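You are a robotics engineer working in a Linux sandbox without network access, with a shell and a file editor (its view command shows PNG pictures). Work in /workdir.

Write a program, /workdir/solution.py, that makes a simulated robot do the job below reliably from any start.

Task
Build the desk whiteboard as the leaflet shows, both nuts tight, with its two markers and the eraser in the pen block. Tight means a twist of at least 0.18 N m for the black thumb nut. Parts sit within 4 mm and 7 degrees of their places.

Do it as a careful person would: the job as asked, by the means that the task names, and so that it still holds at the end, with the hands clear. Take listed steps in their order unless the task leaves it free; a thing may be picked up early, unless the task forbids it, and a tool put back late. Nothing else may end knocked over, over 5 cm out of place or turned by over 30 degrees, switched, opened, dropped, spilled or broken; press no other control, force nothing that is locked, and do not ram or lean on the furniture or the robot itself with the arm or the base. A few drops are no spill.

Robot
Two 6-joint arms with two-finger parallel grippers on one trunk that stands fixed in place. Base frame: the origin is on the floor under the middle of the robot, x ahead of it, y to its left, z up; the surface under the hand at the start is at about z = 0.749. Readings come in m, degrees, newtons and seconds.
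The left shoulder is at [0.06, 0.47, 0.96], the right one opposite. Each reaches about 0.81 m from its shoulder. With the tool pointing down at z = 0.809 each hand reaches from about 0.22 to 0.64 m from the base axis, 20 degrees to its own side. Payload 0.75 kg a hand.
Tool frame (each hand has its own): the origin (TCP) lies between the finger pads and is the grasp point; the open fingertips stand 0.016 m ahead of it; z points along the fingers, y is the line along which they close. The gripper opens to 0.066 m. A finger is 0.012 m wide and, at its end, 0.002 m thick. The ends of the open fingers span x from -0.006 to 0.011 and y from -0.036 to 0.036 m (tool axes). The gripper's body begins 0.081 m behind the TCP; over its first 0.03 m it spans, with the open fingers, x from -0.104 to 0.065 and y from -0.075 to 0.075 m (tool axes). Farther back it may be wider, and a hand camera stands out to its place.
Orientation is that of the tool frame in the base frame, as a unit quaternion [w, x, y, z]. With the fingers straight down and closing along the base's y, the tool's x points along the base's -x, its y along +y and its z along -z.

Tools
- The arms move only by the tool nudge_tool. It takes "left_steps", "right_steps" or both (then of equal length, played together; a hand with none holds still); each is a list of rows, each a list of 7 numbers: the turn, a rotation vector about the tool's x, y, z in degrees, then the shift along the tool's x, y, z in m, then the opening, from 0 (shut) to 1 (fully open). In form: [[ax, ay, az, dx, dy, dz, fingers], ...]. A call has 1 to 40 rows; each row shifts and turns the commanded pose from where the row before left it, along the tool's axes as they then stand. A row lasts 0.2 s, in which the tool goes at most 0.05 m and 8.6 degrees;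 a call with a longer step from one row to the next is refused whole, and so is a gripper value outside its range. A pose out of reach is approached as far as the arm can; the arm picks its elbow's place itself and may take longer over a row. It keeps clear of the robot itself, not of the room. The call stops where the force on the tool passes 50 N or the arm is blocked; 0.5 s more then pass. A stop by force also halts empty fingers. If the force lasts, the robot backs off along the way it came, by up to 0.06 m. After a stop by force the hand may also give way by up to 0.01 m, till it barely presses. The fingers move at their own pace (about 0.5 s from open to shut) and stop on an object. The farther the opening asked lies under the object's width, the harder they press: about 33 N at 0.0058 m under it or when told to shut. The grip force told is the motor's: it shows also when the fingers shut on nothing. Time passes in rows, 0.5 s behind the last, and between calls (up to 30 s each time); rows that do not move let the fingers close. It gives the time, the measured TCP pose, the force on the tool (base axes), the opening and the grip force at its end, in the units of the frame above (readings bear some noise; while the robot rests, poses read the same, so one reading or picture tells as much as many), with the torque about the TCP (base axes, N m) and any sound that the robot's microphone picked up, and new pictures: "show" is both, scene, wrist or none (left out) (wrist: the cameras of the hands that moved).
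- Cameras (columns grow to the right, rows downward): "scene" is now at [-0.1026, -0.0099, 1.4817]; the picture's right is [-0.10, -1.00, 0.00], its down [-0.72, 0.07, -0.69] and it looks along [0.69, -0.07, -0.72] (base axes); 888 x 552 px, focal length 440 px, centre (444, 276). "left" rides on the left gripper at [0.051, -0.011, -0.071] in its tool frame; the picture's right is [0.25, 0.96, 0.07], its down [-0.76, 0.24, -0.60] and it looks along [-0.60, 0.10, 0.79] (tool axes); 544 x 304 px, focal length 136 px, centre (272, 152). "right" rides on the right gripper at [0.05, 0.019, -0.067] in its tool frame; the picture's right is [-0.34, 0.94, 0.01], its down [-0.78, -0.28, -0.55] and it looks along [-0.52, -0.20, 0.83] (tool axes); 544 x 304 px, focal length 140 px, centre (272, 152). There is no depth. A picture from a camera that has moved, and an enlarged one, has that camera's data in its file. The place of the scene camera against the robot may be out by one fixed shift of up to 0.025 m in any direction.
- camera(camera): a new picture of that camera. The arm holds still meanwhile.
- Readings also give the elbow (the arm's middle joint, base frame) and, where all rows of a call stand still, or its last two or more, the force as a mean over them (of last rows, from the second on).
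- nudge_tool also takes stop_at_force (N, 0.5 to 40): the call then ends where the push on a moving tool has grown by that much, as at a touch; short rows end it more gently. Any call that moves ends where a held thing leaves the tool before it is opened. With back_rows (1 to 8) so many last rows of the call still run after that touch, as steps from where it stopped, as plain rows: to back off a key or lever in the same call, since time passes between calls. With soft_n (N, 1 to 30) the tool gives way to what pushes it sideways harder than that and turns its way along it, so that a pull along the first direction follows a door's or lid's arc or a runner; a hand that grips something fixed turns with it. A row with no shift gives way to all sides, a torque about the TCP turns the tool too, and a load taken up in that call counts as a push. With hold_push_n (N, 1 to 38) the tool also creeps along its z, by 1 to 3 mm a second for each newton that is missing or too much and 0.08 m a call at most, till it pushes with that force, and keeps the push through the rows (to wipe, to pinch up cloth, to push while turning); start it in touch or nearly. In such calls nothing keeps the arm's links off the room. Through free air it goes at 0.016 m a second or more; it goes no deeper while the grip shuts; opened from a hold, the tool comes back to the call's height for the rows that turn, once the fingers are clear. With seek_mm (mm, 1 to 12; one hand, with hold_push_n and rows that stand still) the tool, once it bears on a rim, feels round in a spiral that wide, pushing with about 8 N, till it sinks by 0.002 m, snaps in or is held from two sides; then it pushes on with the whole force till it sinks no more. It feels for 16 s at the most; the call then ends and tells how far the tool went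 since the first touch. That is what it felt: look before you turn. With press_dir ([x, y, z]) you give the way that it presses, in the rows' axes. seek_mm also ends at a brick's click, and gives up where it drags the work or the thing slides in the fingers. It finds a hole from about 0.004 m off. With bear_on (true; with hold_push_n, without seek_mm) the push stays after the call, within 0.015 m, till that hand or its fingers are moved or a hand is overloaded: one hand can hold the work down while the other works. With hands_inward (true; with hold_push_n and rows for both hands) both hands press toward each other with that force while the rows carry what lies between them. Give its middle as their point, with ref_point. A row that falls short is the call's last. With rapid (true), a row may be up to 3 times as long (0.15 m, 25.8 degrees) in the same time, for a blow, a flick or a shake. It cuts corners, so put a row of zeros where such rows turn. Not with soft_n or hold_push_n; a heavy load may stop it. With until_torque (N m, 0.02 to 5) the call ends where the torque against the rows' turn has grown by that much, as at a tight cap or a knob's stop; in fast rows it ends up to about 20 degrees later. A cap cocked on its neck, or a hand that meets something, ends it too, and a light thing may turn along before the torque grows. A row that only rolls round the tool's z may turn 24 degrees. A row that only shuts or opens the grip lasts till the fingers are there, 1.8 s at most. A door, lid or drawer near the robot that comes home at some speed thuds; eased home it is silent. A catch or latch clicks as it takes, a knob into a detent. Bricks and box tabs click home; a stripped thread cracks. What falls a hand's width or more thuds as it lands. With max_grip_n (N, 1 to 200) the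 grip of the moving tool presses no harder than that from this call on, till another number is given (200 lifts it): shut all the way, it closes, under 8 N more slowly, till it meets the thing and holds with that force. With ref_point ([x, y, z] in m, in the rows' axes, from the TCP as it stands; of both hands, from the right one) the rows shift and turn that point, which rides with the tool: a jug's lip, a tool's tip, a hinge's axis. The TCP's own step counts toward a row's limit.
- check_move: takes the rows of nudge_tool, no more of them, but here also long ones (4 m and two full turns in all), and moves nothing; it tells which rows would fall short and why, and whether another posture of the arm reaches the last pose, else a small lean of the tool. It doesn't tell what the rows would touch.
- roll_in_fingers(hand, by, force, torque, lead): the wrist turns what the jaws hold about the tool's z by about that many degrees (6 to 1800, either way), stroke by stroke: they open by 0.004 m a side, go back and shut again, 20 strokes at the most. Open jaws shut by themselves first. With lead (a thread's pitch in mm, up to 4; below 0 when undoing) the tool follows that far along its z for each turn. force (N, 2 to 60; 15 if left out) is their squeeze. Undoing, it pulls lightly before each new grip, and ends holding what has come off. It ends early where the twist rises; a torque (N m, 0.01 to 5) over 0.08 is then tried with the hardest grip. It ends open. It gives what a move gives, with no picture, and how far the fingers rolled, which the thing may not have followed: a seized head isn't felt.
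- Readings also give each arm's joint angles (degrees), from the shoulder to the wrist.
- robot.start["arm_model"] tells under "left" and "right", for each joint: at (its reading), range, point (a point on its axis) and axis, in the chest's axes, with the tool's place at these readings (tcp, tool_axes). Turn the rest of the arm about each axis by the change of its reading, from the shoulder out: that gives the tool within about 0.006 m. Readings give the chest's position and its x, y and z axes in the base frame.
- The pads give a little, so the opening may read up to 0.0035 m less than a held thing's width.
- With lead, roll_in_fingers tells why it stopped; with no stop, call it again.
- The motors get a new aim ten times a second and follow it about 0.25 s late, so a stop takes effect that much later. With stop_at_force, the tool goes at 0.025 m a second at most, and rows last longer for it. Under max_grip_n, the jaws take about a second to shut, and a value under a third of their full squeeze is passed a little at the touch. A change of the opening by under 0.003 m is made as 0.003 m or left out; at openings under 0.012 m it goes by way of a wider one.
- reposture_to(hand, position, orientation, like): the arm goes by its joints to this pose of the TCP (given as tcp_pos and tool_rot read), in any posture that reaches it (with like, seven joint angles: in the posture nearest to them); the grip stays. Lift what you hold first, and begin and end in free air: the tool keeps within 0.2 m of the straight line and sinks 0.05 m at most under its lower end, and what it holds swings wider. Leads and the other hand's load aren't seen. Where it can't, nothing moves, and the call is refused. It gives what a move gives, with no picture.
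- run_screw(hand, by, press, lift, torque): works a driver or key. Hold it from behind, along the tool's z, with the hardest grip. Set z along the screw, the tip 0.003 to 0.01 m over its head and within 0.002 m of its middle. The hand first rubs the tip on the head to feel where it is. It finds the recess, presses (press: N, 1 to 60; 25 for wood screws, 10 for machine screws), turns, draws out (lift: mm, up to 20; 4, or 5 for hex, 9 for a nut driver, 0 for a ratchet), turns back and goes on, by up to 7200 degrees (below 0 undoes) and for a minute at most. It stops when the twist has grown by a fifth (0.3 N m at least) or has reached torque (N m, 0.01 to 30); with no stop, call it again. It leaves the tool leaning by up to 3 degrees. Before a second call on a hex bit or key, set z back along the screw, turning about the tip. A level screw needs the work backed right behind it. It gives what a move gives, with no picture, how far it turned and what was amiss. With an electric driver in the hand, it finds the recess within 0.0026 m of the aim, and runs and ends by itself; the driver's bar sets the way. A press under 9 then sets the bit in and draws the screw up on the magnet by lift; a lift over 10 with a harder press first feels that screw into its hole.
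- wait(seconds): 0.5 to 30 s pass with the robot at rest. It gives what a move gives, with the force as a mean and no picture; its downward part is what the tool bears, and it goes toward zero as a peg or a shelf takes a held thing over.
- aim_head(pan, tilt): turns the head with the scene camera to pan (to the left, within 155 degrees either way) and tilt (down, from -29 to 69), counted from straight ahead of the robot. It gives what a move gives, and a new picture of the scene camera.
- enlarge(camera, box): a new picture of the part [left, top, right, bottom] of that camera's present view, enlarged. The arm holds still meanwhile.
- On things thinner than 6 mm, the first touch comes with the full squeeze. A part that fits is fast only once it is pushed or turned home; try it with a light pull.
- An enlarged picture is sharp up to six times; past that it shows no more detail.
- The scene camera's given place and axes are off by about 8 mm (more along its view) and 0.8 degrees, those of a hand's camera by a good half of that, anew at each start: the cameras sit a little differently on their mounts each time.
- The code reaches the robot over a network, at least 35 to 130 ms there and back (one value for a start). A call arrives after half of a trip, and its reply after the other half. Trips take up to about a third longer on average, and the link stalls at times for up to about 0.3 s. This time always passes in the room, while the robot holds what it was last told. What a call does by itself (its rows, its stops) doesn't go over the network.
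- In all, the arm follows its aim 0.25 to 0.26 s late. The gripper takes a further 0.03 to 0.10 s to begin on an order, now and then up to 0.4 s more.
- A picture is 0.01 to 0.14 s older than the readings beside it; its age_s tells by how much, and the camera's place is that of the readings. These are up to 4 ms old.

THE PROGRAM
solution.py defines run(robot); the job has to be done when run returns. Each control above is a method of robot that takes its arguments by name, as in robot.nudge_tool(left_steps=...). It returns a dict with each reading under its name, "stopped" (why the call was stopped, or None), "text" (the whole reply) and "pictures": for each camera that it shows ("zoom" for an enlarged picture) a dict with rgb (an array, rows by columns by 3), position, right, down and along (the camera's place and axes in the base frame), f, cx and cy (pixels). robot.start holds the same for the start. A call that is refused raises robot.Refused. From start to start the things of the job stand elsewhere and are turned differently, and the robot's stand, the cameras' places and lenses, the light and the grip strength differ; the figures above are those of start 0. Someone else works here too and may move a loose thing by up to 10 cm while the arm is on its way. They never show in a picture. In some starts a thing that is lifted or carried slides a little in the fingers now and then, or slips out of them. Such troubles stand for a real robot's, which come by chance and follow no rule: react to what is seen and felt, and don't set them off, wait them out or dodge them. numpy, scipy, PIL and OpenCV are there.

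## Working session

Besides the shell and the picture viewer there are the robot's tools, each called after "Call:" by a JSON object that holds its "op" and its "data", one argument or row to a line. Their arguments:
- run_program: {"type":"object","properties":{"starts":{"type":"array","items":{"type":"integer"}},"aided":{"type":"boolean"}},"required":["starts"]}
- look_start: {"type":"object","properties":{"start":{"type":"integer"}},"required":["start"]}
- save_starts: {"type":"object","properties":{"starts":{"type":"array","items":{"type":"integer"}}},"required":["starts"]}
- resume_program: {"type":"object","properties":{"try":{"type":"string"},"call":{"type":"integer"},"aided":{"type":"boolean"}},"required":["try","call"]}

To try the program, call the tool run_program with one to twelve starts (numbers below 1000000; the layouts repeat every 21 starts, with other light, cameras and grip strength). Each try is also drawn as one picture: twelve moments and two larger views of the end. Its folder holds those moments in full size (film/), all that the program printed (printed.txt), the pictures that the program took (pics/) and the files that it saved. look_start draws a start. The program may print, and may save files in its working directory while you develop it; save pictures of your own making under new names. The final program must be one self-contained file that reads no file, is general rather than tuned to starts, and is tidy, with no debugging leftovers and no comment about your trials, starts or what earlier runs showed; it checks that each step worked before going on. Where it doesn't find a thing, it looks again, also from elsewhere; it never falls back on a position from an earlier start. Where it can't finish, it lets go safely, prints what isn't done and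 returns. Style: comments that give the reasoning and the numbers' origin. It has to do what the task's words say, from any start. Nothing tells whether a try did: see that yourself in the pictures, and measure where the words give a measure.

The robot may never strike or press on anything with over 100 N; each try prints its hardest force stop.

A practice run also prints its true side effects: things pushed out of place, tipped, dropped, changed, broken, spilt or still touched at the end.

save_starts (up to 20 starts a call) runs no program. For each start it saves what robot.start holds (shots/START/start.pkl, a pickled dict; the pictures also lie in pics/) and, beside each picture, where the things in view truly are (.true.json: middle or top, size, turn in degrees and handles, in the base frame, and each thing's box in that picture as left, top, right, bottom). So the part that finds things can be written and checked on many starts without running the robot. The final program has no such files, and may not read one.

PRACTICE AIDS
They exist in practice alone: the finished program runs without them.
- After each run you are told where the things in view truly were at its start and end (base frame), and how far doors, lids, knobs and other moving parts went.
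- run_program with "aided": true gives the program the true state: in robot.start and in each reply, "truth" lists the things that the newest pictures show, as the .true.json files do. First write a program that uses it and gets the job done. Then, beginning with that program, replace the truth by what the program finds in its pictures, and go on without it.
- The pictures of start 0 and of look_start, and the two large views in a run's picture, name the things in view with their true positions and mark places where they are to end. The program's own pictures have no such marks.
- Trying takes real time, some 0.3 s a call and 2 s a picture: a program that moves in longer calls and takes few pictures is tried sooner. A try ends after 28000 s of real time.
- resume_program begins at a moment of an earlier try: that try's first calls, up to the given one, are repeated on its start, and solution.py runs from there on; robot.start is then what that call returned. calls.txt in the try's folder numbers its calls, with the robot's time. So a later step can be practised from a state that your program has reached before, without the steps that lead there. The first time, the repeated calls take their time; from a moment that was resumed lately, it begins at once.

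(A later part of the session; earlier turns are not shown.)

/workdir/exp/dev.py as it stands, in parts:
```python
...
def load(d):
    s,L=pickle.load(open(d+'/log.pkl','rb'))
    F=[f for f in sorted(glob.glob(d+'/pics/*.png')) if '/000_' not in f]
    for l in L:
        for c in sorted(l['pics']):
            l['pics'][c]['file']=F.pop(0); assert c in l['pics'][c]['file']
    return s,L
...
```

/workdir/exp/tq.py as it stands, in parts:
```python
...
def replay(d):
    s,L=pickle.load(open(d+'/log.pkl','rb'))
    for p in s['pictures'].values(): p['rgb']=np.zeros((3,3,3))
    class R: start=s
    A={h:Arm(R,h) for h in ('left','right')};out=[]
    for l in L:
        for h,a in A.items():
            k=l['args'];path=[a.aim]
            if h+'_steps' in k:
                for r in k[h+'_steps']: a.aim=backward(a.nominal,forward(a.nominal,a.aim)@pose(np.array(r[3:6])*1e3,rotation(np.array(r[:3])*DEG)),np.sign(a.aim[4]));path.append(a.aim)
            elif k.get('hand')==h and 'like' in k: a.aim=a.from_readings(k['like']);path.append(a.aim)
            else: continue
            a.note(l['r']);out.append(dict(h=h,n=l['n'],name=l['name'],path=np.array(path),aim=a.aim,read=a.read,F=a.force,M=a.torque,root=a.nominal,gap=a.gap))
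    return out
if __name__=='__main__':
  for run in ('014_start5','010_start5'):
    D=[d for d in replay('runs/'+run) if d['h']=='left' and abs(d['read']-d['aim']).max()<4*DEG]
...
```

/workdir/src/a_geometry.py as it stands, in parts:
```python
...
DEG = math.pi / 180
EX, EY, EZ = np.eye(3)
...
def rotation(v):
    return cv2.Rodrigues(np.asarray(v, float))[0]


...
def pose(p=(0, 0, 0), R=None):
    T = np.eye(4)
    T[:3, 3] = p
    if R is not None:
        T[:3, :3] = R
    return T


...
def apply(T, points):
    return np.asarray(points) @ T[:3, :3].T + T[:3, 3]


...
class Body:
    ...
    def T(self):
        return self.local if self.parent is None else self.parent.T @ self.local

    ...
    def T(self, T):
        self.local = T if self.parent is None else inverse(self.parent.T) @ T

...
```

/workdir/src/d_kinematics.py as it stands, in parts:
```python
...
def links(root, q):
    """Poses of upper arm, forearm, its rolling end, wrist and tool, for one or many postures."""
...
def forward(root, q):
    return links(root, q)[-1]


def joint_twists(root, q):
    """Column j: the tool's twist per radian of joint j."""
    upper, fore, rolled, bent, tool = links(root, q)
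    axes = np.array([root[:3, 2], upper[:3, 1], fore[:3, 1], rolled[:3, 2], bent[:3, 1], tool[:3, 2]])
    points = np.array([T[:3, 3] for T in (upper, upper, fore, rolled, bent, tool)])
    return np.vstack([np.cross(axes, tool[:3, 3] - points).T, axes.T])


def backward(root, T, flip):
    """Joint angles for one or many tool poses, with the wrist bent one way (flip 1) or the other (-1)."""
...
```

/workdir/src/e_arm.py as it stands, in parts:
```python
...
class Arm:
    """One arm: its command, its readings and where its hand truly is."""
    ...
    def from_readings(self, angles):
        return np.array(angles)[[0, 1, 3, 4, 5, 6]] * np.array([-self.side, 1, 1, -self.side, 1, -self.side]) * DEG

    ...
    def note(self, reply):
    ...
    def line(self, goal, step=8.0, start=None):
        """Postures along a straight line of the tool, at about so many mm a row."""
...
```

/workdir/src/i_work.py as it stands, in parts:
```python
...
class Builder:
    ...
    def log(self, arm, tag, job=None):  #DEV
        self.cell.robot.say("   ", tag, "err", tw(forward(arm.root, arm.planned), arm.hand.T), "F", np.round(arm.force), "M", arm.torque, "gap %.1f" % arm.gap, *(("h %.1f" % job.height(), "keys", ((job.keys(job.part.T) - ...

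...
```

View /workdir/start0/pics/000_scene.png

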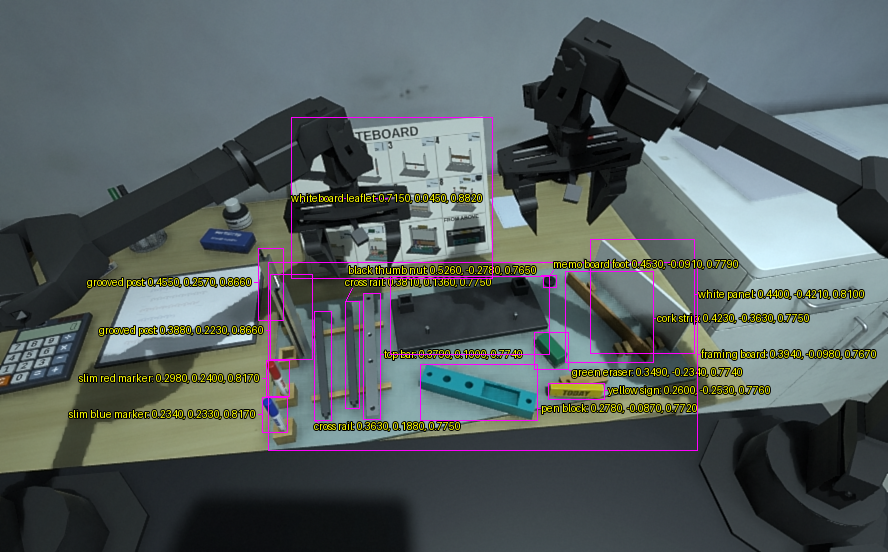

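View /workdir/runs/015_start16/fit/0186_survey_stuck.jpg

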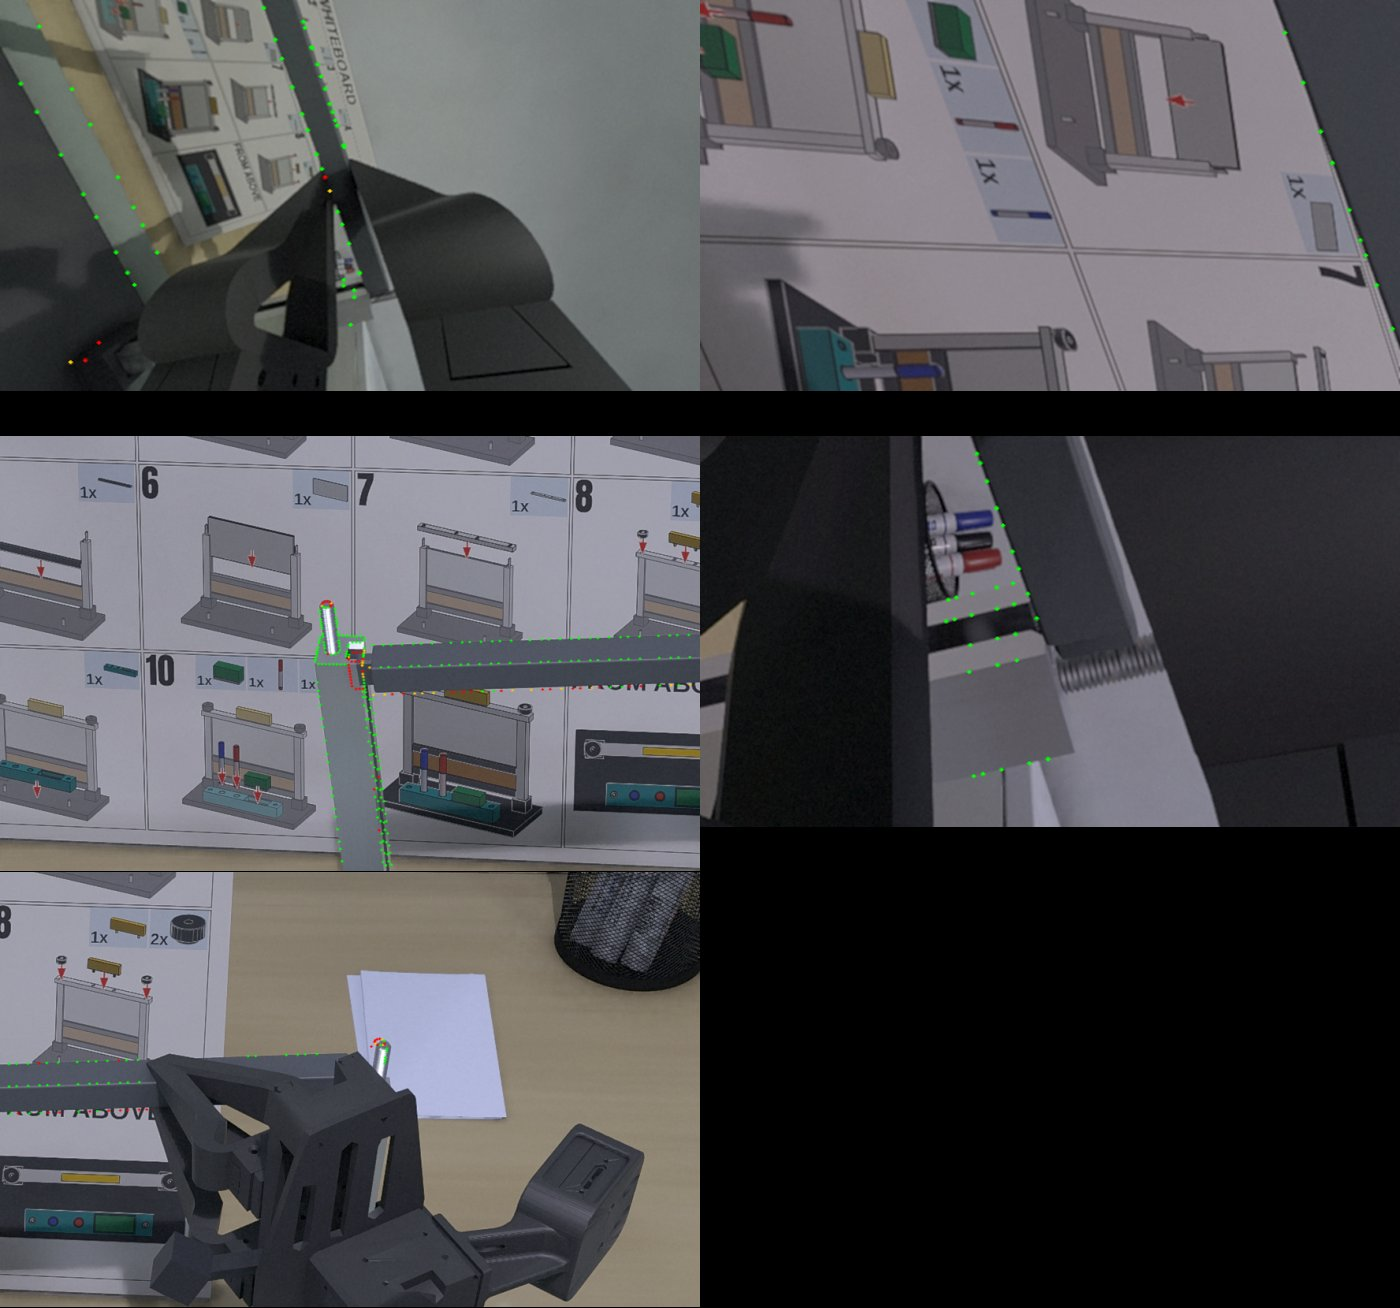

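View /workdir/runs/015_start16/fit/0174_survey_near.jpg

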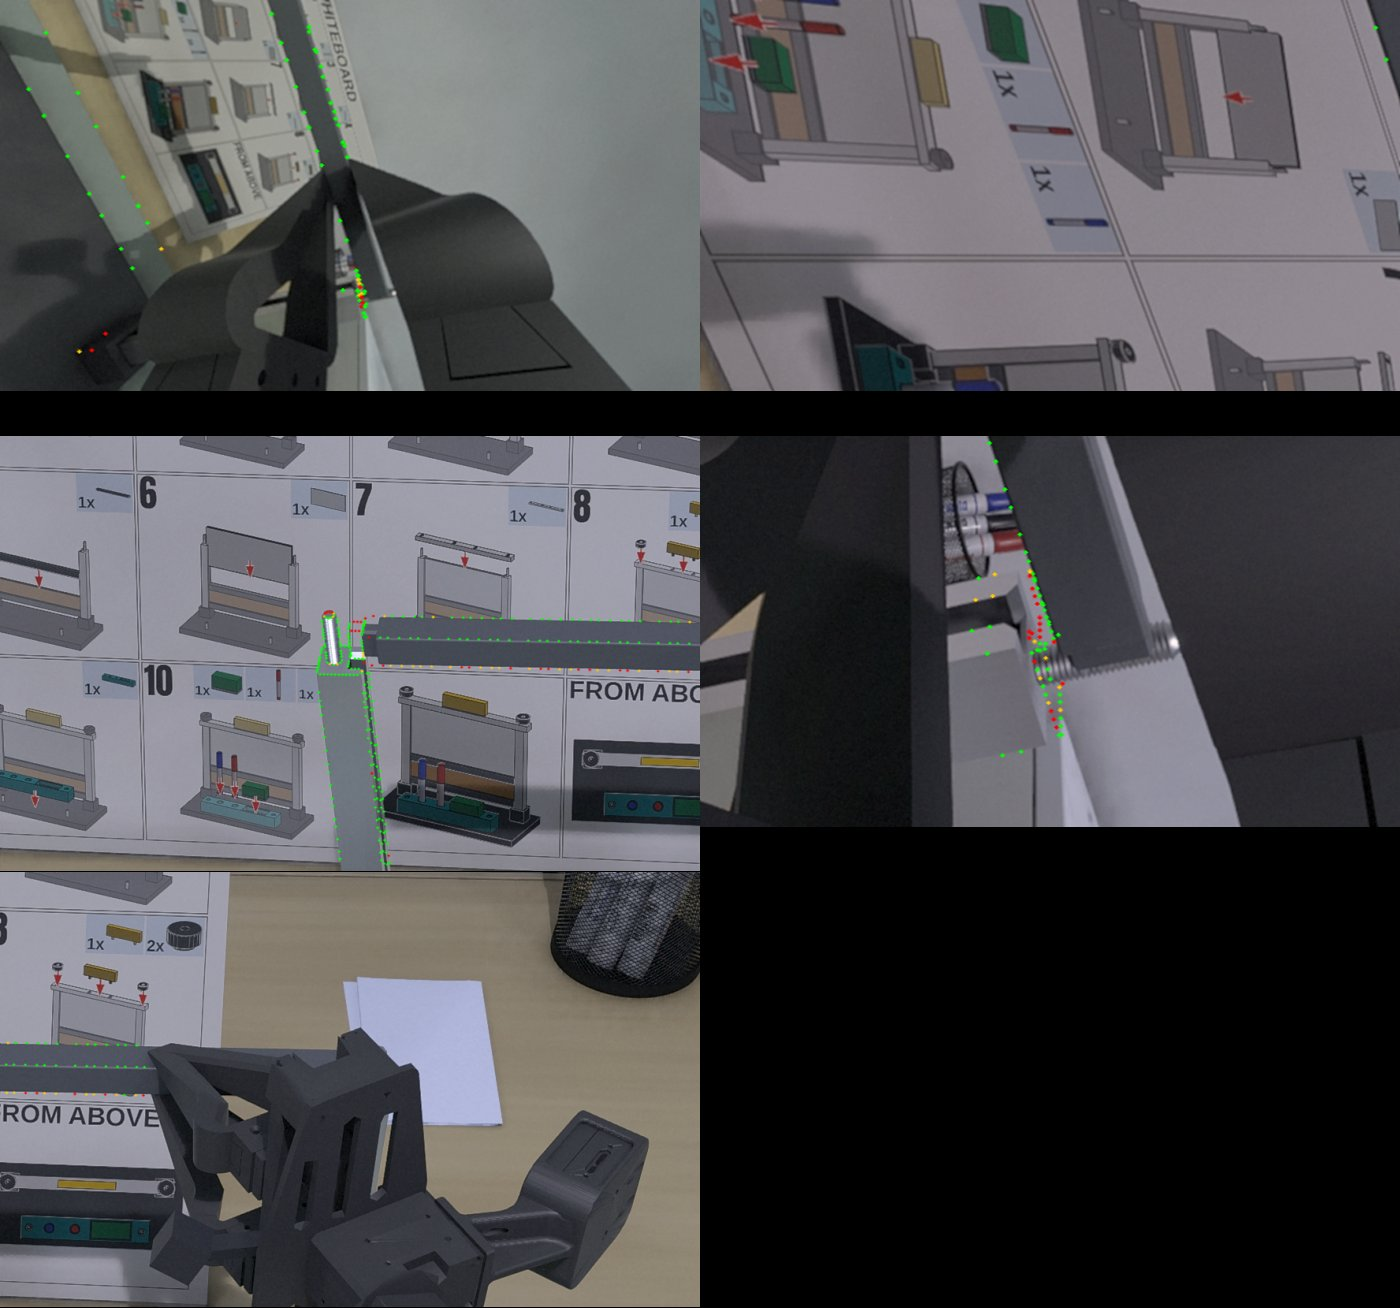

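```bash
cd /workdir && sed -n '/===== lower rail/,$p' runs/015_start5/out.txt | cut -c1-220
```

```text
[159 t252 w232 c16] ===== lower rail
[159 t252 w235 c19]   plan rail direct [inf inf] take 0.9 build [3.99 3.93] best 12.3 left [ 0.   20.51 19.18] z [-0.   -0.26 -0.97] y [ 1.  0. -0.]
[162 t262 w240 c19]     pre err [-2.59  1.52 -4.24  0.26  0.49  0.05] F [ 3. -0.  3.] M [-0.17 -0.05  0.04] gap 28.3
[164 t262 w241 c19]   fit survey take sup 0.70 1182 rail 0.73 201 trim[ 0.87  0.61 -0.72  0.13  0.06 -0.05]
[164 t262 w242 c19]     moved [ 1.74  0.48 -0.23  0.6  -0.14 -0.18]
[165 t265 w242 c19]     near err [-2.88  4.38 -4.89  0.6   0.44  0.14] F [-9.  6.  3.] M [-0.08 -0.02  0.  ] gap 28.3
[166 t266 w243 c19]     nearer err [-1.49 -2.   -0.16 -0.08  0.44 -0.22] F [-8.  6.  3.] M [0.17 0.19 0.12] gap 28.3
[167 t267 w244 c19]     at err [-0.43  0.84 -0.44  0.14  0.11  0.11] F [-9.  5.  3.] M [0.1  0.26 0.13] gap 28.3
[168 t268 w245 c19]     shut on 13.9 err [ 0.25  0.69 -0.72  0.09  0.07  0.14] F [-10.   7.   4.] M [-0.22 -0.03  0.  ] gap 12.9
[169 t270 w247 c19]     lifted err [ 0.4   0.8  -2.62  0.05  0.27  0.36] F [ 0.  0. -9.] M [-0.1  -0.27 -0.12] gap 12.9
[171 t270 w249 c20]   fit survey held sup 0.72 1077 rail 0.75 135 trim[ 0.99  0.34 -0.49  0.09  0.16 -0.1 ]
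[171 t270 w249 c20]     slid [ 0.21  0.58  0.03 -1.39  0.25  0.52]
[171 t270 w249 c20]   build left inf low 0.0 [0. 0. 0. 0. 0. 0.]
[171 t270 w249 c20]   hand over 11.1 [-11.64 -43.48   6.94] z [0.87 0.5  0.  ] y [ 0. -0. -1.] [[-28.0, 19.0, 80.0, -52.0, 64.0, 46.0], [50.0, 22.0, 65.0, 6.0, 41.0, -111.0]]
[174 t277 w255 c20]   fit survey held sup 0.74 725 rail 0.72 250 trim[ 0.41 -0.3   0.04  0.02  0.16 -0.08]
[174 t277 w255 c20]     slid [ 0.36 -0.08  0.49  2.4  -0.15 -0.51]
[176 t288 w263 c20]     pre err [ -0.54   0.78 -12.47  -1.16   0.66   0.11] F [-11. -13.  -7.] M [ 0.33 -0.16 -0.05] gap 29.1
[179 t288 w265 c20]   fit survey over sup 0.72 998 rail 0.69 304 trim[ 0.33 -0.4   0.2   0.08  0.17 -0.1 ] trim[ 0.05 -0.71  0.18  0.01  0.01  0.16]
[180 t291 w266 c20]     near err [-0.04  0.67 -9.46 -0.93  0.44 -0.06] F [-10. -12.  -5.] M [-0.24  0.26  0.05] gap 29.1
[181 t292 w267 c20]     nearer err [ 0.28  1.22  2.06  0.18 -0.21  0.02] F [-14. -15.  -6.] M [ 0.21 -0.26 -0.05] gap 29.1
[182 t293 w268 c20]     at err [-0.73  0.19  0.93  0.03  0.11  0.1 ] F [-13. -15.  -6.] M [ 0.2  -0.26 -0.03] gap 29.1
[183 t295 w269 c20]     shut on 13.9 err [-0.62  0.08  0.83 -0.05  0.04  0.1 ] F [-10. -12.  -0.] M [0.05 0.05 0.01] gap 13.2
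[189 t302 w276 c21]   fit survey held sup 0.74 717 rail 0.71 216 trim[-0.43 -0.98 -0.01  0.03  0.06  0.14]
[189 t302 w276 c21]     slid [-0.07  0.32  0.38 -0.63  0.29  0.01]
[189 t302 w276 c21]   build right 4.4 low 72.0 [  46.   33.   95. -151.   43.   67.]
[195 t309 w284 c21]   fit survey hover sup 0.72 546 rail 0.64 362 post 0.86 211 post 0.00 0 trim[ 0.13 -0.32  0.01  0.03  0.12  0.18]
[195 t309 w284 c21]     slid [-0.21  0.26 -0.49 -0.72 -0.11  0.54] mates [ 0.02 -0.   -0.01 -0.   -0.01  0.02] [ 0.  0.  0. -0. -0.  0.]
[195 t309 w284 c21]     hover err [ 0.7   2.15 -8.99 -1.08  0.71 -0.12] F [2. 0. 3.] M [ 0.01 -0.04 -0.16] gap 13.2 h 189.7 keys [-0.53  1.65 -4.    0.19  1.69  0.  ]
[196 t312 w286 c21]     near err [-0.78  1.34 -6.56 -0.84  0.36  0.23] F [2. 0. 4.] M [-0.23  0.26  0.21] gap 13.2 h 172.3 keys [-1.57  1.2  -3.45 -0.64  1.23  0.  ]
[201 t312 w289 c22]   fit survey near sup 0.71 542 rail 0.64 371 post 0.87 193 post 0.55 25 trim[ 0.34 -1.27  0.94  0.1   0.04  0.09]
[201 t312 w289 c22]     slid [ 0.01  0.04 -0.06 -0.03  0.04  0.04] mates [ 0.   -0.    0.01 -0.01  0.    0.03] [ 0.01  0.    0.01  0.02  0.29 -0.01]
[202 t315 w291 c22]     arrive [ 0.44 -0.98  0.1   0.01  0.15  0.14] bias [ 0.    0.73 -0.01 -0.22 -0.55 -0.31]
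[203 t317 w292 c22]     arrive [-0.06 -0.66 -2.47 -0.28  0.39 -0.02] bias [-0.01  0.75  0.06 -0.16 -0.69 -0.36]
[203 t317 w292 c22]     entry err [-0.06 -0.66 -2.47 -0.28  0.39 -0.02] F [-1. -1.  3.] M [-0.14  0.34  0.1 ] gap 13.2 h 168.7 keys [-0.02 -0.71 -1.19 -0.11 -0.71  0.  ]
[204 t318 w294 c22]     to 159 err [ 0.92 -2.77 -0.76 -0.19  0.12 -0.56] F [-0. -2.  4.] M [-0.22  0.26  0.18] gap 13.2 h 158.3 keys [ 2.62 -2.86 -0.78  0.37 -2.86  0.  ]
[205 t321 w297 c22]     to 129 err [-0.26 -1.63  0.47 -0.01  0.08 -0.15] F [-6. -7.  5.] M [-0.12  0.31  0.  ] gap 13.2 h 129.4 keys [ 0.24 -1.68 -0.06 -0.36 -1.68  0.  ]
[206 t323 w301 c22]     to 99 err [ 0.08 -0.89 -0.86 -0.07  0.1  -0.06] F [-8. -7.  5.] M [-0.14  0.36  0.02] gap 13.2 h 98.1 keys [ 0.27 -0.91 -0.29  0.05 -0.91  0.  ]
[207 t325 w304 c22]     to 72 err [-0.   -0.74  0.3   0.04  0.12 -0.02] F [-8. -8.  6.] M [-0.13  0.33  0.  ] gap 13.2 h 72.4 keys [ 0.08 -0.74  0.    0.   -0.74 -0.12]
[209 t327 w307 c22]     open err [ 0.03 -0.09  0.07 -0.01 -0.   -0.01] F [ 0.  1. -3.] M [-0.08 -0.02  0.09] gap 22.4
[212 t338 w318 c22]   !! nudge_tool ['heard: thud']
[213 t338 w319 c22]   fit survey seated sup 0.66 694 rail 0.51 174 post 0.82 208 post 0.32 208
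[213 t338 w319 c22]   seated [-0.01 -0.06  1.25 -0.03  0.32 -0.04]
[213 t338 w319 c22] ===== cork
[213 t338 w320 c23]   plan cork direct [inf inf] take 3.1 build [3.13 3.07] best 12.3 right [ 0.   55.07 34.73] z [-0.   -0.26 -0.97] y [-1.  0.  0.]
[214 t345 w323 c23]     pre err [-3.18 -2.88 -4.48 -0.61  0.87  0.1 ] F [-19.  -8.   1.] M [ 0.2  -0.27 -0.11] gap 22.1
[216 t345 w325 c24]   fit survey take sup 0.75 1042 cork 0.78 183 trim[ 0.35 -0.18  0.91  0.1   0.09 -0.01]
[216 t345 w325 c24]     moved [ 0.08 -0.48 -0.18 -1.13 -0.54 -0.  ]
[217 t347 w326 c24]     near err [ 0.06 -0.85 -2.3  -0.26  0.59  0.15] F [4. 2. 4.] M [-0.03  0.33  0.04] gap 22.1
[218 t349 w326 c24]     nearer err [-2.28 -0.73 -4.18 -0.48  0.51  0.3 ] F [8. 3. 2.] M [-0.06  0.31  0.  ] gap 22.1
[219 t350 w327 c24]     at err [-0.67 -0.24 -2.87 -0.36 -0.07 -0.21] F [10.  4.  0.] M [-0.14  0.3   0.05] gap 22.1
[220 t352 w328 c24]     arrive [-2.1   0.19 -3.36  0.41  0.14 -0.17] bias [ 0.02  0.99  0.5  -0.03 -0.11 -0.11]
[221 t354 w329 c24]     arrive [ 2.6   0.78  4.29  0.23 -0.31 -0.13] bias [-0.02  0.94  0.15  0.01  0.1  -0.1 ]
[222 t356 w330 c24]     arrive [ 1.04  0.58  3.02  0.12 -0.14  0.16] bias [-0.02  0.89  0.05  0.01  0.2  -0.15]
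[223 t357 w332 c24]     shut on 5.9 err [ 0.61  0.86  2.83  0.2  -0.01  0.12] F [-2. -2.  3.] M [-0.12 -0.02  0.02] gap 4.8
[224 t359 w334 c24]     lifted err [-0.69  0.43 -3.55 -0.06  0.51  0.08] F [ 0.  0. -7.] M [ 0.06 -0.34  0.03] gap 4.8
[226 t359 w335 c24]   fit survey held sup 0.76 903 cork 0.83 152 trim[ 0.33 -0.25  0.07  0.13  0.06  0.  ]
[226 t359 w335 c24]     slid [-0.89  0.44 -0.26  1.88 -0.25  0.17]
[226 t359 w335 c24]   build right inf low 0.0 [0. 0. 0. 0. 0. 0.]
[226 t359 w335 c24]   hand over 9.0 [-11.64  -3.83  17.34] z [0.87 0.5  0.  ] y [ 0. -0. -1.] [[29.0, 28.0, 63.0, 62.0, 70.0, 17.0], [-56.0, 16.0, 64.0, 5.0, 58.0, -56.0]]
[229 t368 w343 c24]   fit survey held sup 0.69 765 cork 0.79 173 trim[-0.39 -0.13 -0.35 -0.03  0.02 -0.04]
[229 t368 w343 c24]     slid [ 1.81 -0.39 -0.18 -2.07 -2.65 -0.61]
[230 t372 w346 c24]     pre err [ -0.28   0.46 -10.1    1.18   0.73  -0.  ] F [-5.  9. -4.] M [0.16 0.2  0.03] gap 49.8
[233 t372 w347 c25]   fit survey over sup 0.66 924 cork 0.80 197 trim[-0.24 -0.29  0.08 -0.    0.06 -0.05] trim[-0.25 -0.15 -0.68  0.01  0.02 -0.02]
[234 t374 w349 c25]     near err [ 1.29  1.05 -7.53  0.77  0.8   0.22] F [-9. 12. -6.] M [0.21 0.04 0.04] gap 49.8
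[235 t376 w350 c25]     nearer err [-0.26  1.29 -1.29  0.09 -0.22  0.02] F [-10.  12.  -6.] M [0.19 0.06 0.07] gap 49.8
[236 t377 w350 c25]     at err [ 0.95 -0.94  0.37 -0.02 -0.32  0.02] F [-9. 14. -7.] M [ 0.02 -0.03 -0.03] gap 49.8
[237 t378 w351 c25]     shut on 34.7 err [ 1.93 -1.36  1.63 -0.1  -0.4   0.07] F [ 2. -2.  4.] M [ 0.34  0.3  -0.08] gap 33.6
[243 t386 w358 c25]   fit survey held sup 0.66 761 cork 0.83 128 trim[-0.69 -1.63 -0.24 -0.16  0.   -0.1 ]
[243 t386 w358 c25]     slid [-0.36 -0.26 -0.22 -0.09 -0.41 -0.8 ]
[243 t386 w358 c25]   build left 3.1 low 40.0 [-48.  38.  82. 153.  33. -66.]
[249 t395 w366 c26]   fit survey hover sup 0.73 463 cork 0.77 247 post 0.84 37 post 0.75 225 trim[-1.61  0.61 -0.52  0.02 -0.27 -0.12]
[249 t395 w367 c26]     slid [ 1.15 -0.14  1.39 -2.33  0.04  2.18] mates [ 0.   -0.    0.01 -0.   -0.02  0.01] [ 0.    0.05 -0.19 -0.5  -0.12 -0.08]
[249 t395 w367 c26]     hover err [-0.12  0.23 -6.87  0.51  0.58  0.26] F [ 2. -2.  4.] M [-0.03  0.21  0.03] gap 33.6 h 179.0 keys [ 0.54  0.4   0.    1.71  0.46 -4.95]
[250 t398 w368 c26]     near err [ 0.15 -0.09 -6.18  0.63  0.61 -0.22] F [ 2. -3.  5.] M [ 0.11  0.3  -0.07] gap 33.6 h 158.8 keys [ 0.36  0.04  0.   -0.54  0.05 -2.35]
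[255 t398 w371 c26]   fit survey near sup 0.70 504 cork 0.79 244 post 0.77 47 post 0.69 269 trim[-2.03  0.8  -0.17 -0.12 -0.38 -0.05]
[255 t398 w371 c26]     slid [ 0.04 -0.02  0.03 -0.19 -0.01  0.15] mates [ 0.   -0.    0.01  0.   -0.01  0.01] [ 0.    0.02 -0.09  0.01 -0.   -0.12]
[256 t401 w373 c26]     arrive [-0.71 -0.3  -1.22  0.19 -0.01  0.01] bias [ 0.01  0.6   0.33 -0.16 -0.45  0.34]
[256 t401 w373 c26]     entry err [-0.71 -0.3  -1.22  0.19 -0.01  0.01] F [0. 1. 4.] M [ 0.06  0.27 -0.02] gap 33.6 h 156.2 keys [-0.71 -0.29  0.   -0.67 -0.28 -0.76]
[257 t402 w375 c26]     to 145 err [-0.98 -0.83  0.32  0.1  -0.04 -0.17] F [ 0. -3.  4.] M [ 0.08  0.31 -0.03] gap 33.6 h 145.5 keys [-0.59 -0.89  0.   -1.26 -0.89 -0.4 ]
[258 t404 w379 c26]     to 115 err [ 0.49  0.5   8.14  0.19 -1.64  0.07] F [1. 1. 7.] M [ 0.18 -0.03 -0.07] gap 33.6 h 124.1 keys [ 0.87  0.65  0.    1.18  0.65 -1.13]
[259 t408 w386 c26]     wiggle err [ 3.82  4.02  1.64 -0.64 -0.29  0.52] F [ 14. -15.  -7.] M [-0.41 -0.43  0.05] gap 33.6 h 118.0 keys [ 2.69  4.15 -2.5   4.76  4.18  0.  ]
[260 t411 w390 c26]     to 85 err [ 1.51  1.43 -0.06  0.85 -0.73  0.08] F [-6.  9.  7.] M [ 0.29  0.16 -0.12] gap 33.6 h 86.9 keys [ 1.49  1.81  0.    1.82  1.84 -3.6 ]
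[261 t413 w395 c26]     to 55 err [ 0.74  0.45  1.52  0.69 -0.76 -0.  ] F [-8.  8.  8.] M [ 0.31  0.1  -0.12] gap 33.6 h 58.1 keys [ 0.96  0.72  0.    0.97  0.74 -2.96]
[262 t414 w398 c26]     to 40 err [ 0.53  0.35  3.93  0.72 -0.91  0.07] F [-6.  9.  8.] M [ 0.4   0.01 -0.22] gap 33.6 h 45.6 keys [ 0.67  0.64  0.    0.97  0.66 -3.1 ]
[263 t418 w406 c26]     wiggle err [-0.32  0.24 -1.97 -0.63  0.63  0.22] F [10. -9. -5.] M [ 0.16  0.14 -0.2 ] gap 33.6 h 39.3 keys [-0.97  0.05 -2.67 -0.06  0.07  0.  ]
[265 t421 w408 c26]     open err [-2.04 -1.31 -0.85 -0.47  0.52 -0.03] F [ 4. -4.  0.] M [ 0.11  0.01 -0.14] gap 42.6
[269 t432 w415 c26]   fit survey seated sup 0.54 692 cork 0.70 94 post 0.41 199 post 0.33 199
[269 t432 w415 c26]   seated [-0.2  -0.11 -2.21  0.63 -0.14 -0.02]
[269 t432 w415 c26] ===== upper rail
[269 t432 w418 c29]   plan rail direct [inf inf] take 1.2 build [2.78 2.64] best 10.8 left [ 0.   22.32 18.94] z [ 0.  0. -1.] y [-1.  0.  0.]
[270 t439 w421 c29]     pre err [ -5.29   1.19 -10.16   0.26   1.21   0.19] F [-12.   5.   3.] M [0.12 0.27 0.03] gap 28.6
[272 t439 w422 c29]   fit survey take sup 0.69 988 rail 0.69 200 trim[ 1.26  0.17 -0.5  -0.1   0.01 -0.21]
[272 t439 w422 c29]     moved [ 1.9   0.11  0.26  0.44 -0.87 -0.44]
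[273 t441 w423 c29]     near err [-1.21  0.42 -5.5   0.22  0.61  0.13] F [ 3. -1.  5.] M [0.02 0.25 0.02] gap 28.6
[274 t442 w424 c29]     nearer err [-1.08  0.74  1.47  0.17 -0.16 -0.11] F [ 3. -2.  5.] M [ 0.19  0.21 -0.04] gap 28.6
[275 t443 w424 c29]     at err [-2.44  1.15 -2.02  0.32  0.28 -0.12] F [-5.  2.  4.] M [ 0.18  0.19 -0.09] gap 28.6
[276 t445 w425 c29]     arrive [ 0.52  0.6   0.46 -0.19  0.38 -0.08] bias [ 0.13  0.77  0.29 -0.14  0.29  0.23]
[277 t446 w427 c29]     shut on 13.9 err [ 1.05  0.99  0.48 -0.08  0.22  0.02] F [ 2. -1.  4.] M [0.02 0.54 0.01] gap 12.9
[278 t448 w429 c29]     lifted err [-0.89  2.7  -2.65  0.23  0.1   0.21] F [-0. -0. -9.] M [-0.05 -0.29 -0.06] gap 12.9
[280 t448 w430 c29]   fit survey held sup 0.70 902 rail 0.73 181 trim[ 1.18  0.53 -0.3  -0.09 -0.01 -0.12]
[280 t448 w430 c29]     slid [ 0.23  0.9   0.81 -1.04  1.03 -0.43]
[280 t448 w430 c29]   build left inf low 0.0 [0. 0. 0. 0. 0. 0.]
[280 t448 w430 c29]   hand over 9.4 [  9.14 -47.81   6.94] z [-0.87  0.5  -0.  ] y [ 0. -0. -1.] [[-31.0, 25.0, 67.0, -51.0, 69.0, -5.0], [70.0, 19.0, 71.0, -39.0, 52.0, -76.0]]
[281 t451 w432 c30]   !! nudge_tool ['stopped in row 6 (left hand): the held thing left the tool; the commanded pose is now the measured one']
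[281 t451 w432 c30] CRASH Setback('the left arm was stopped: stopped in row 6 (left hand): the held thing left the tool; the commanded pose is now the measured one') send:882 < follow:893 < travel:952 < go:1175 < hand_ov
```

```bash
cd /workdir && rm -f v/p.png && python3 -c "
import cv2,numpy as np
d='runs/015_start16/fit/'
I=[cv2.imread(d+f) for f in ('0136_survey_take.jpg','0143_survey_held.jpg','0146_survey_held.jpg')]
cv2.imwrite('v/p.png',np.vstack(I))"; ls runs/015_start16 runs/015_start16/pics | head -30; du -sh runs/015_start16; df -h /workdir | tail -1; nproc; free -g | head -2
```

```text
runs/015_start16:
calls.txt
film
film.png
fit
log.pkl
out.txt
pics
printed.txt
solution.py
state_cal_74.pkl
state_left_post_106.pkl
state_right_post_133.pkl

runs/015_start16/pics:
000_left.json
000_left.png
000_right.json
000_right.png
000_scene.json
000_scene.png
004_scene.json
004_scene.png
005_zoom.json
005_zoom.png
006_zoom.json
006_zoom.png
007_zoom.json
007_zoom.png
010_left.json
45M	runs/015_start16
/dev/vda        252G  1.7G   80G   3% /
2
               total        used        free      shared  buff/cache   available
Mem:               3           0           3           0           0           3
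```

View /workdir/v/p.png

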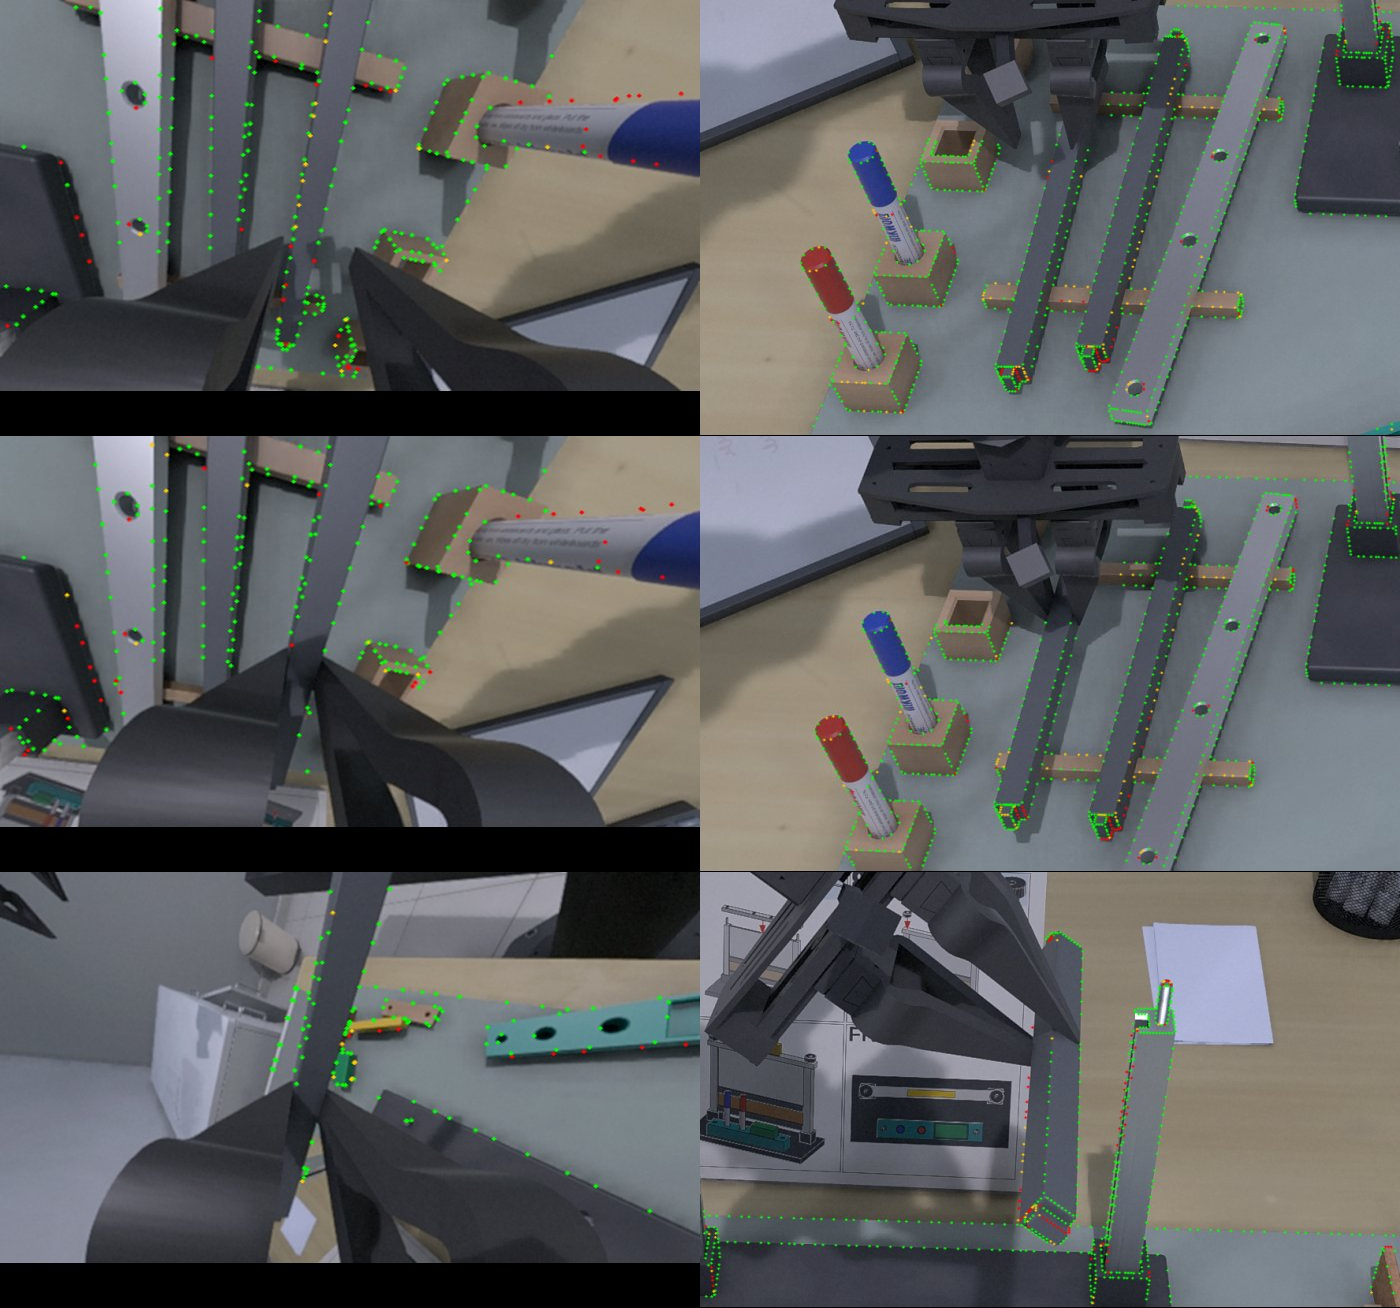

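```bash
cd /workdir
cat src/plot.py; cat > exp/lag.py <<'E'
exec(open('/workdir/exp/tq.py').read().split("if __name__")[0])
def grav(q):
    # horizontal levers (mm) of: elbow, wrist, hand com, bracket for each joint
    up_,fore,rolled,bent,tool=links(np.eye(4),q)
    axes=np.array([EZ,up_[:3,1],fore[:3,1],rolled[:3,2],bent[:3,1],tool[:3,2]]);pts=np.array([T[:3,3] for T in (up_,up_,fore,rolled,bent,tool)])
    out=np.zeros(6)
    for m,p,n in ((0.8,0.7*fore[:3,3],2),(0.75,0.35*fore[:3,3]+0.65*rolled[:3,3],3),(0.9,apply(tool,[-8,0,-105]),6)):
        out[:n]+=m*9.81e-3*(np.cross(p-pts[:n],-EZ)*axes[:n]).sum(1)
    return out
def data(runs):
    out=[]
    for run in runs:
        st={}
        for d in replay('runs/'+run):
            P=d['path'];h=d['h']
            # travel since last reversal, per joint
            s=st.setdefault(h,np.zeros(6))
            for a,b in zip(P,P[1:]):
                dq=b-a
                for j in range(6):
                    if abs(dq[j])>1e-5: s[j]=s[j]+dq[j] if s[j]*dq[j]>0 else dq[j]
            d.update(run=run,since=s/DEG,lag=(d['read']-d['aim'])/DEG,g=grav(d['read']),last=(P[-1]-P[-2])/DEG)
            if abs(d['lag']).max()<4 and d['name']=='nudge_tool': out.append(d)
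    return out
if __name__=='__main__':
    D=data(['010_start5','010_start8','010_start15','014_start5','015_start5','015_start16','015_start8']);pickle.dump(D,open('/tmp/lag.pkl','wb'));print(len(D))
    ims=[]
    for j in range(6):
        im=np.full((400,460,3),255,np.uint8);G=np.array([d['g'][j] if j else d['g'][1] for d in D]);lo,hi=G.min()-.01,G.max()+.01
        for y in (-1,0,1): cv2.line(im,(0,int(230-y*100)),(460,int(230-y*100)),(200,200,200))
        for d,g in zip(D,G):
            if abs(d['since'][j])>2.5:
                c=(0,0,255) if d['since'][j]>0 else (255,0,0);p=(int(10+440*(g-lo)/(hi-lo)),int(230-d['lag'][j]*100))
                cv2.circle(im,p,2,c,-1) if d['run'].endswith('t5') else cv2.drawMarker(im,p,c,cv2.MARKER_CROSS,6)
        cv2.putText(im,'j%d g %.2f..%.2f'%(j,lo,hi),(5,15),0,.5,0);ims.append(im)
    cv2.imwrite('v/p.png',np.vstack([np.hstack(ims[:3]),np.hstack(ims[3:])]))
E
rm -f v/p.png; OMP_NUM_THREADS=1 python3 exp/lag.py
```

```text
import numpy as np,cv2
COL=[(200,60,0),(0,0,220),(0,150,0),(160,0,160),(0,150,200),(90,90,90)]
def panel(series,w=420,h=260,title='',line=True):
    im=np.full((h,w,3),255,np.uint8)
    xs=np.concatenate([np.asarray(s[0],float) for s in series]);ys=np.concatenate([np.asarray(s[1],float) for s in series])
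    x0,x1,y0,y1=xs.min(),xs.max()+1e-9,ys.min(),ys.max()+1e-9
    T=lambda x,y:(int(45+(x-x0)/(x1-x0)*(w-55)),int(h-20-(y-y0)/(y1-y0)*(h-40)))
    if y0<0<y1: cv2.line(im,T(x0,0),T(x1,0),(200,200,200))
    for c,(x,y) in zip(COL*9,series):
        P=[T(a,b) for a,b in zip(x,y)]
        for p in P: cv2.circle(im,p,2,c,-1)
        if line: cv2.polylines(im,[np.array(P)],False,c)
    for t,p in((f'{y1:.3g}',(0,24)),(f'{y0:.3g}',(0,h-20)),(f'{x0:.4g}',(45,h-4)),(f'{x1:.4g}',(w-50,h-4)),(title,(w//3,12))): cv2.putText(im,t,p,0,0.4,(0,0,0))
    return im
def grid(ims,n,path):
    h=max(i.shape[0] for i in ims);w=max(i.shape[1] for i in ims)
    G=np.full((h*((len(ims)+n-1)//n),w*n,3),255,np.uint8)
    for k,i in enumerate(ims): G[k//n*h:k//n*h+i.shape[0],k%n*w:k%n*w+i.shape[1]]=i
    cv2.imwrite(path,G)
473
```

View /workdir/v/p.png

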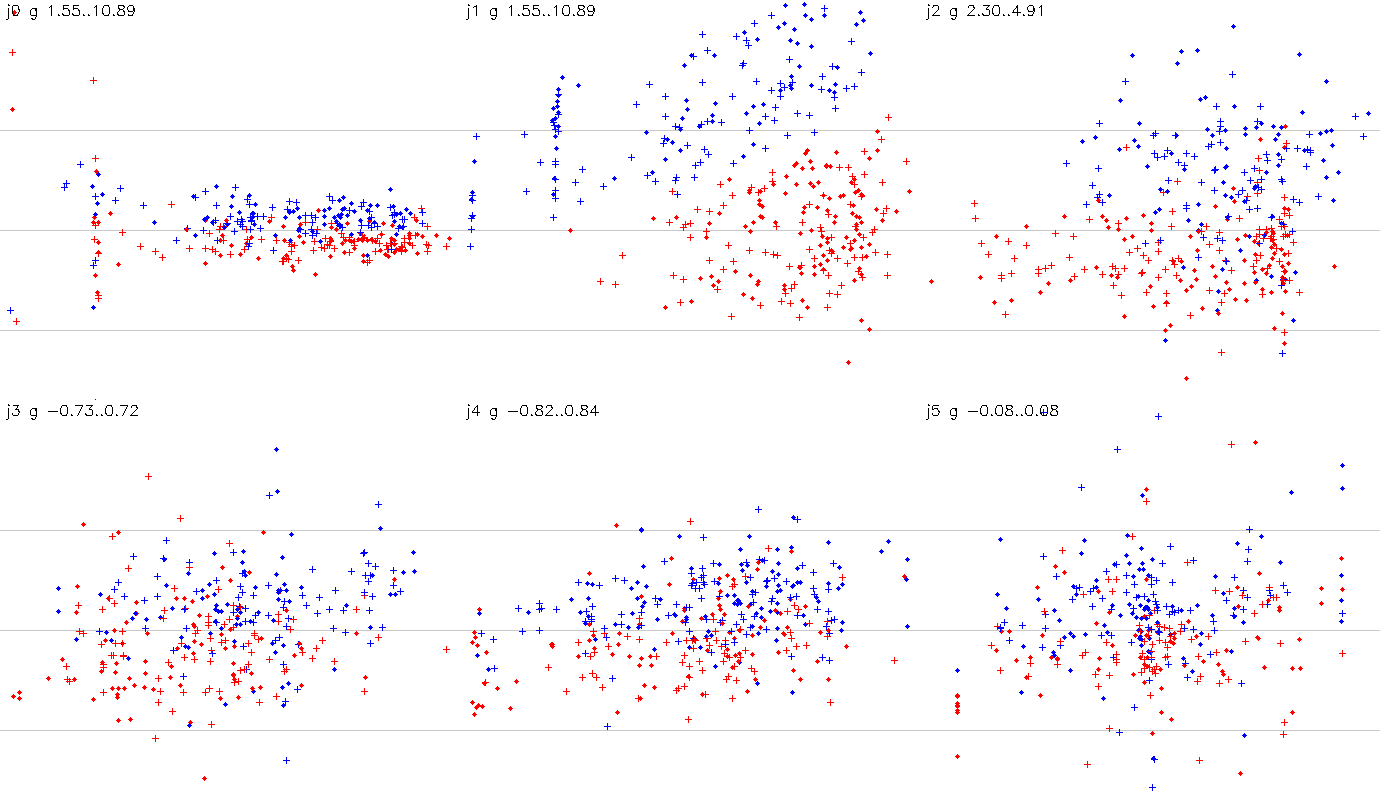

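```bash
cd /workdir && cat > exp/lag2.py <<'E'
exec(open('/workdir/exp/lag.py').read().split("if __name__")[0].replace('.split("XX")','')+'' if 0 else open('/workdir/exp/lag.py').read().rsplit("if __name__",1)[0])
def replay(d):
    s,L=pickle.load(open(d+'/log.pkl','rb'))
    for p in s['pictures'].values(): p['rgb']=np.zeros((3,3,3))
    class R: start=s
    A={h:Arm(R,h) for h in ('left','right')};out=[];seg={h:0 for h in A}
    for l in L:
        for h,a in A.items():
            k=l['args'];path=[a.aim]
            if h+'_steps' in k:
                for r in k[h+'_steps']: a.aim=backward(a.nominal,forward(a.nominal,a.aim)@pose(np.array(r[3:6])*1e3,rotation(np.array(r[:3])*DEG)),np.sign(a.aim[4]));path.append(a.aim)
            elif k.get('hand')==h and 'like' in k: a.note(l['r']);a.aim=a.read if MODE else a.from_readings(k['like']);path.append(a.aim);seg[h]+=1
            else: continue
            a.note(l['r']);out.append(dict(h=h,seg=seg[h],n=l['n'],name=l['name'],path=np.array(path),aim=a.aim,read=a.read,F=a.force,M=a.torque,root=a.nominal,gap=a.gap))
    return out
if __name__=='__main__':
 for MODE in (0,1):
    D=data(['014_start5','015_start5','015_start16','015_start8'])
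    for sel in (0,1):
      print('mode',MODE,'after reposture',sel)
      for j in range(6):
        E=[d for d in D if (d['seg']>0)==sel and abs(d['since'][j])>2.5]
        X=np.array([[1,d['g'][j],np.sign(d['since'][j]),np.sign(d['since'][j])*abs(d['g'][j])] for d in E]);y=np.array([d['lag'][j] for d in E])
        c=np.linalg.lstsq(X,y,rcond=1e-6)[0]
        X2=np.array([[1,d['g'][j],joint_twists(d['root'],d['read'])[:,j]@np.r_[d['F']/1e3,d['M']]] for d in E]);c2=np.linalg.lstsq(X2,y,rcond=1e-6)[0]
        print('  ',j,len(E),c,'sd %.2f'%(y-X@c).std(),'| torque',c2,'sd %.2f'%(y-X2@c2).std())
E
OMP_NUM_THREADS=1 python3 exp/lag2.py
```

```text
mode 0 after reposture 0
   0 63 [-0.02  0.    0.03  0.  ] sd 0.38 | torque [-0.02  0.   -0.  ] sd 0.38
   1 63 [-0.71  0.15 -0.6  -0.03] sd 0.36 | torque [ 0.74 -0.08  0.16] sd 0.72
   2 63 [-2.51  0.62  1.74 -0.51] sd 0.64 | torque [-1.    0.22  0.07] sd 0.65
   3 55 [ 0.06 -0.59 -0.08 -0.12] sd 0.78 | torque [ 0.07 -0.32  0.35] sd 0.78
   4 61 [ 0.12 -0.03 -0.09 -0.26] sd 0.39 | torque [ 0.18  0.13 -0.03] sd 0.41
   5 52 [-0.03  4.31 -0.08  0.56] sd 0.76 | torque [0.04 3.83 4.69] sd 0.71
mode 0 after reposture 1
   0 120 [-0.    0.   -0.14  0.  ] sd 0.17 | torque [-0.01  0.    0.02] sd 0.22
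   1 157 [ 0.25  0.11 -0.19 -0.09] sd 0.28 | torque [ 1.06 -0.03  0.19] sd 0.64
   2 150 [ 0.83 -0.12 -0.91  0.09] sd 0.43 | torque [0.07 0.05 0.17] sd 0.44
   3 132 [ 0.    0.51 -0.22 -0.03] sd 0.35 | torque [0.01 0.77 0.16] sd 0.41
   4 172 [ 0.07  0.42 -0.3   0.21] sd 0.31 | torque [ 0.1   0.5  -0.04] sd 0.37
   5 134 [ 0.01  6.37 -0.21 -1.26] sd 0.44 | torque [0.04 5.96 1.45] sd 0.49
mode 1 after reposture 0
   0 63 [-0.02  0.    0.03  0.  ] sd 0.38 | torque [-0.02  0.   -0.  ] sd 0.38
   1 63 [-0.71  0.15 -0.6  -0.03] sd 0.36 | torque [ 0.74 -0.08  0.16] sd 0.72
   2 63 [-2.51  0.62  1.74 -0.51] sd 0.64 | torque [-1.    0.22  0.07] sd 0.65
   3 55 [ 0.06 -0.59 -0.08 -0.12] sd 0.78 | torque [ 0.07 -0.32  0.35] sd 0.78
   4 61 [ 0.12 -0.03 -0.09 -0.26] sd 0.39 | torque [ 0.18  0.13 -0.03] sd 0.41
   5 52 [-0.03  4.31 -0.08  0.56] sd 0.76 | torque [0.04 3.83 4.69] sd 0.71
mode 1 after reposture 1
   0 113 [0.07 0.   0.02 0.  ] sd 0.57 | torque [0.07 0.   0.03] sd 0.57
   1 155 [-0.92  0.16 -0.53 -0.03] sd 0.83 | torque [-0.05  0.03  0.17] sd 0.94
   2 149 [ 0.97 -0.33 -0.32 -0.02] sd 0.97 | torque [ 0.52 -0.23  0.11] sd 0.99
   3 128 [-0.15  0.16 -0.14 -0.56] sd 0.89 | torque [-0.16  0.61  0.43] sd 0.92
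   4 169 [ 0.14  0.58 -0.23 -0.04] sd 0.67 | torque [ 0.17  0.72 -0.  ] sd 0.71
   5 132 [ 0.07  8.51 -0.35  0.08] sd 0.77 | torque [ 0.11  9.03 -0.36] sd 0.84
```

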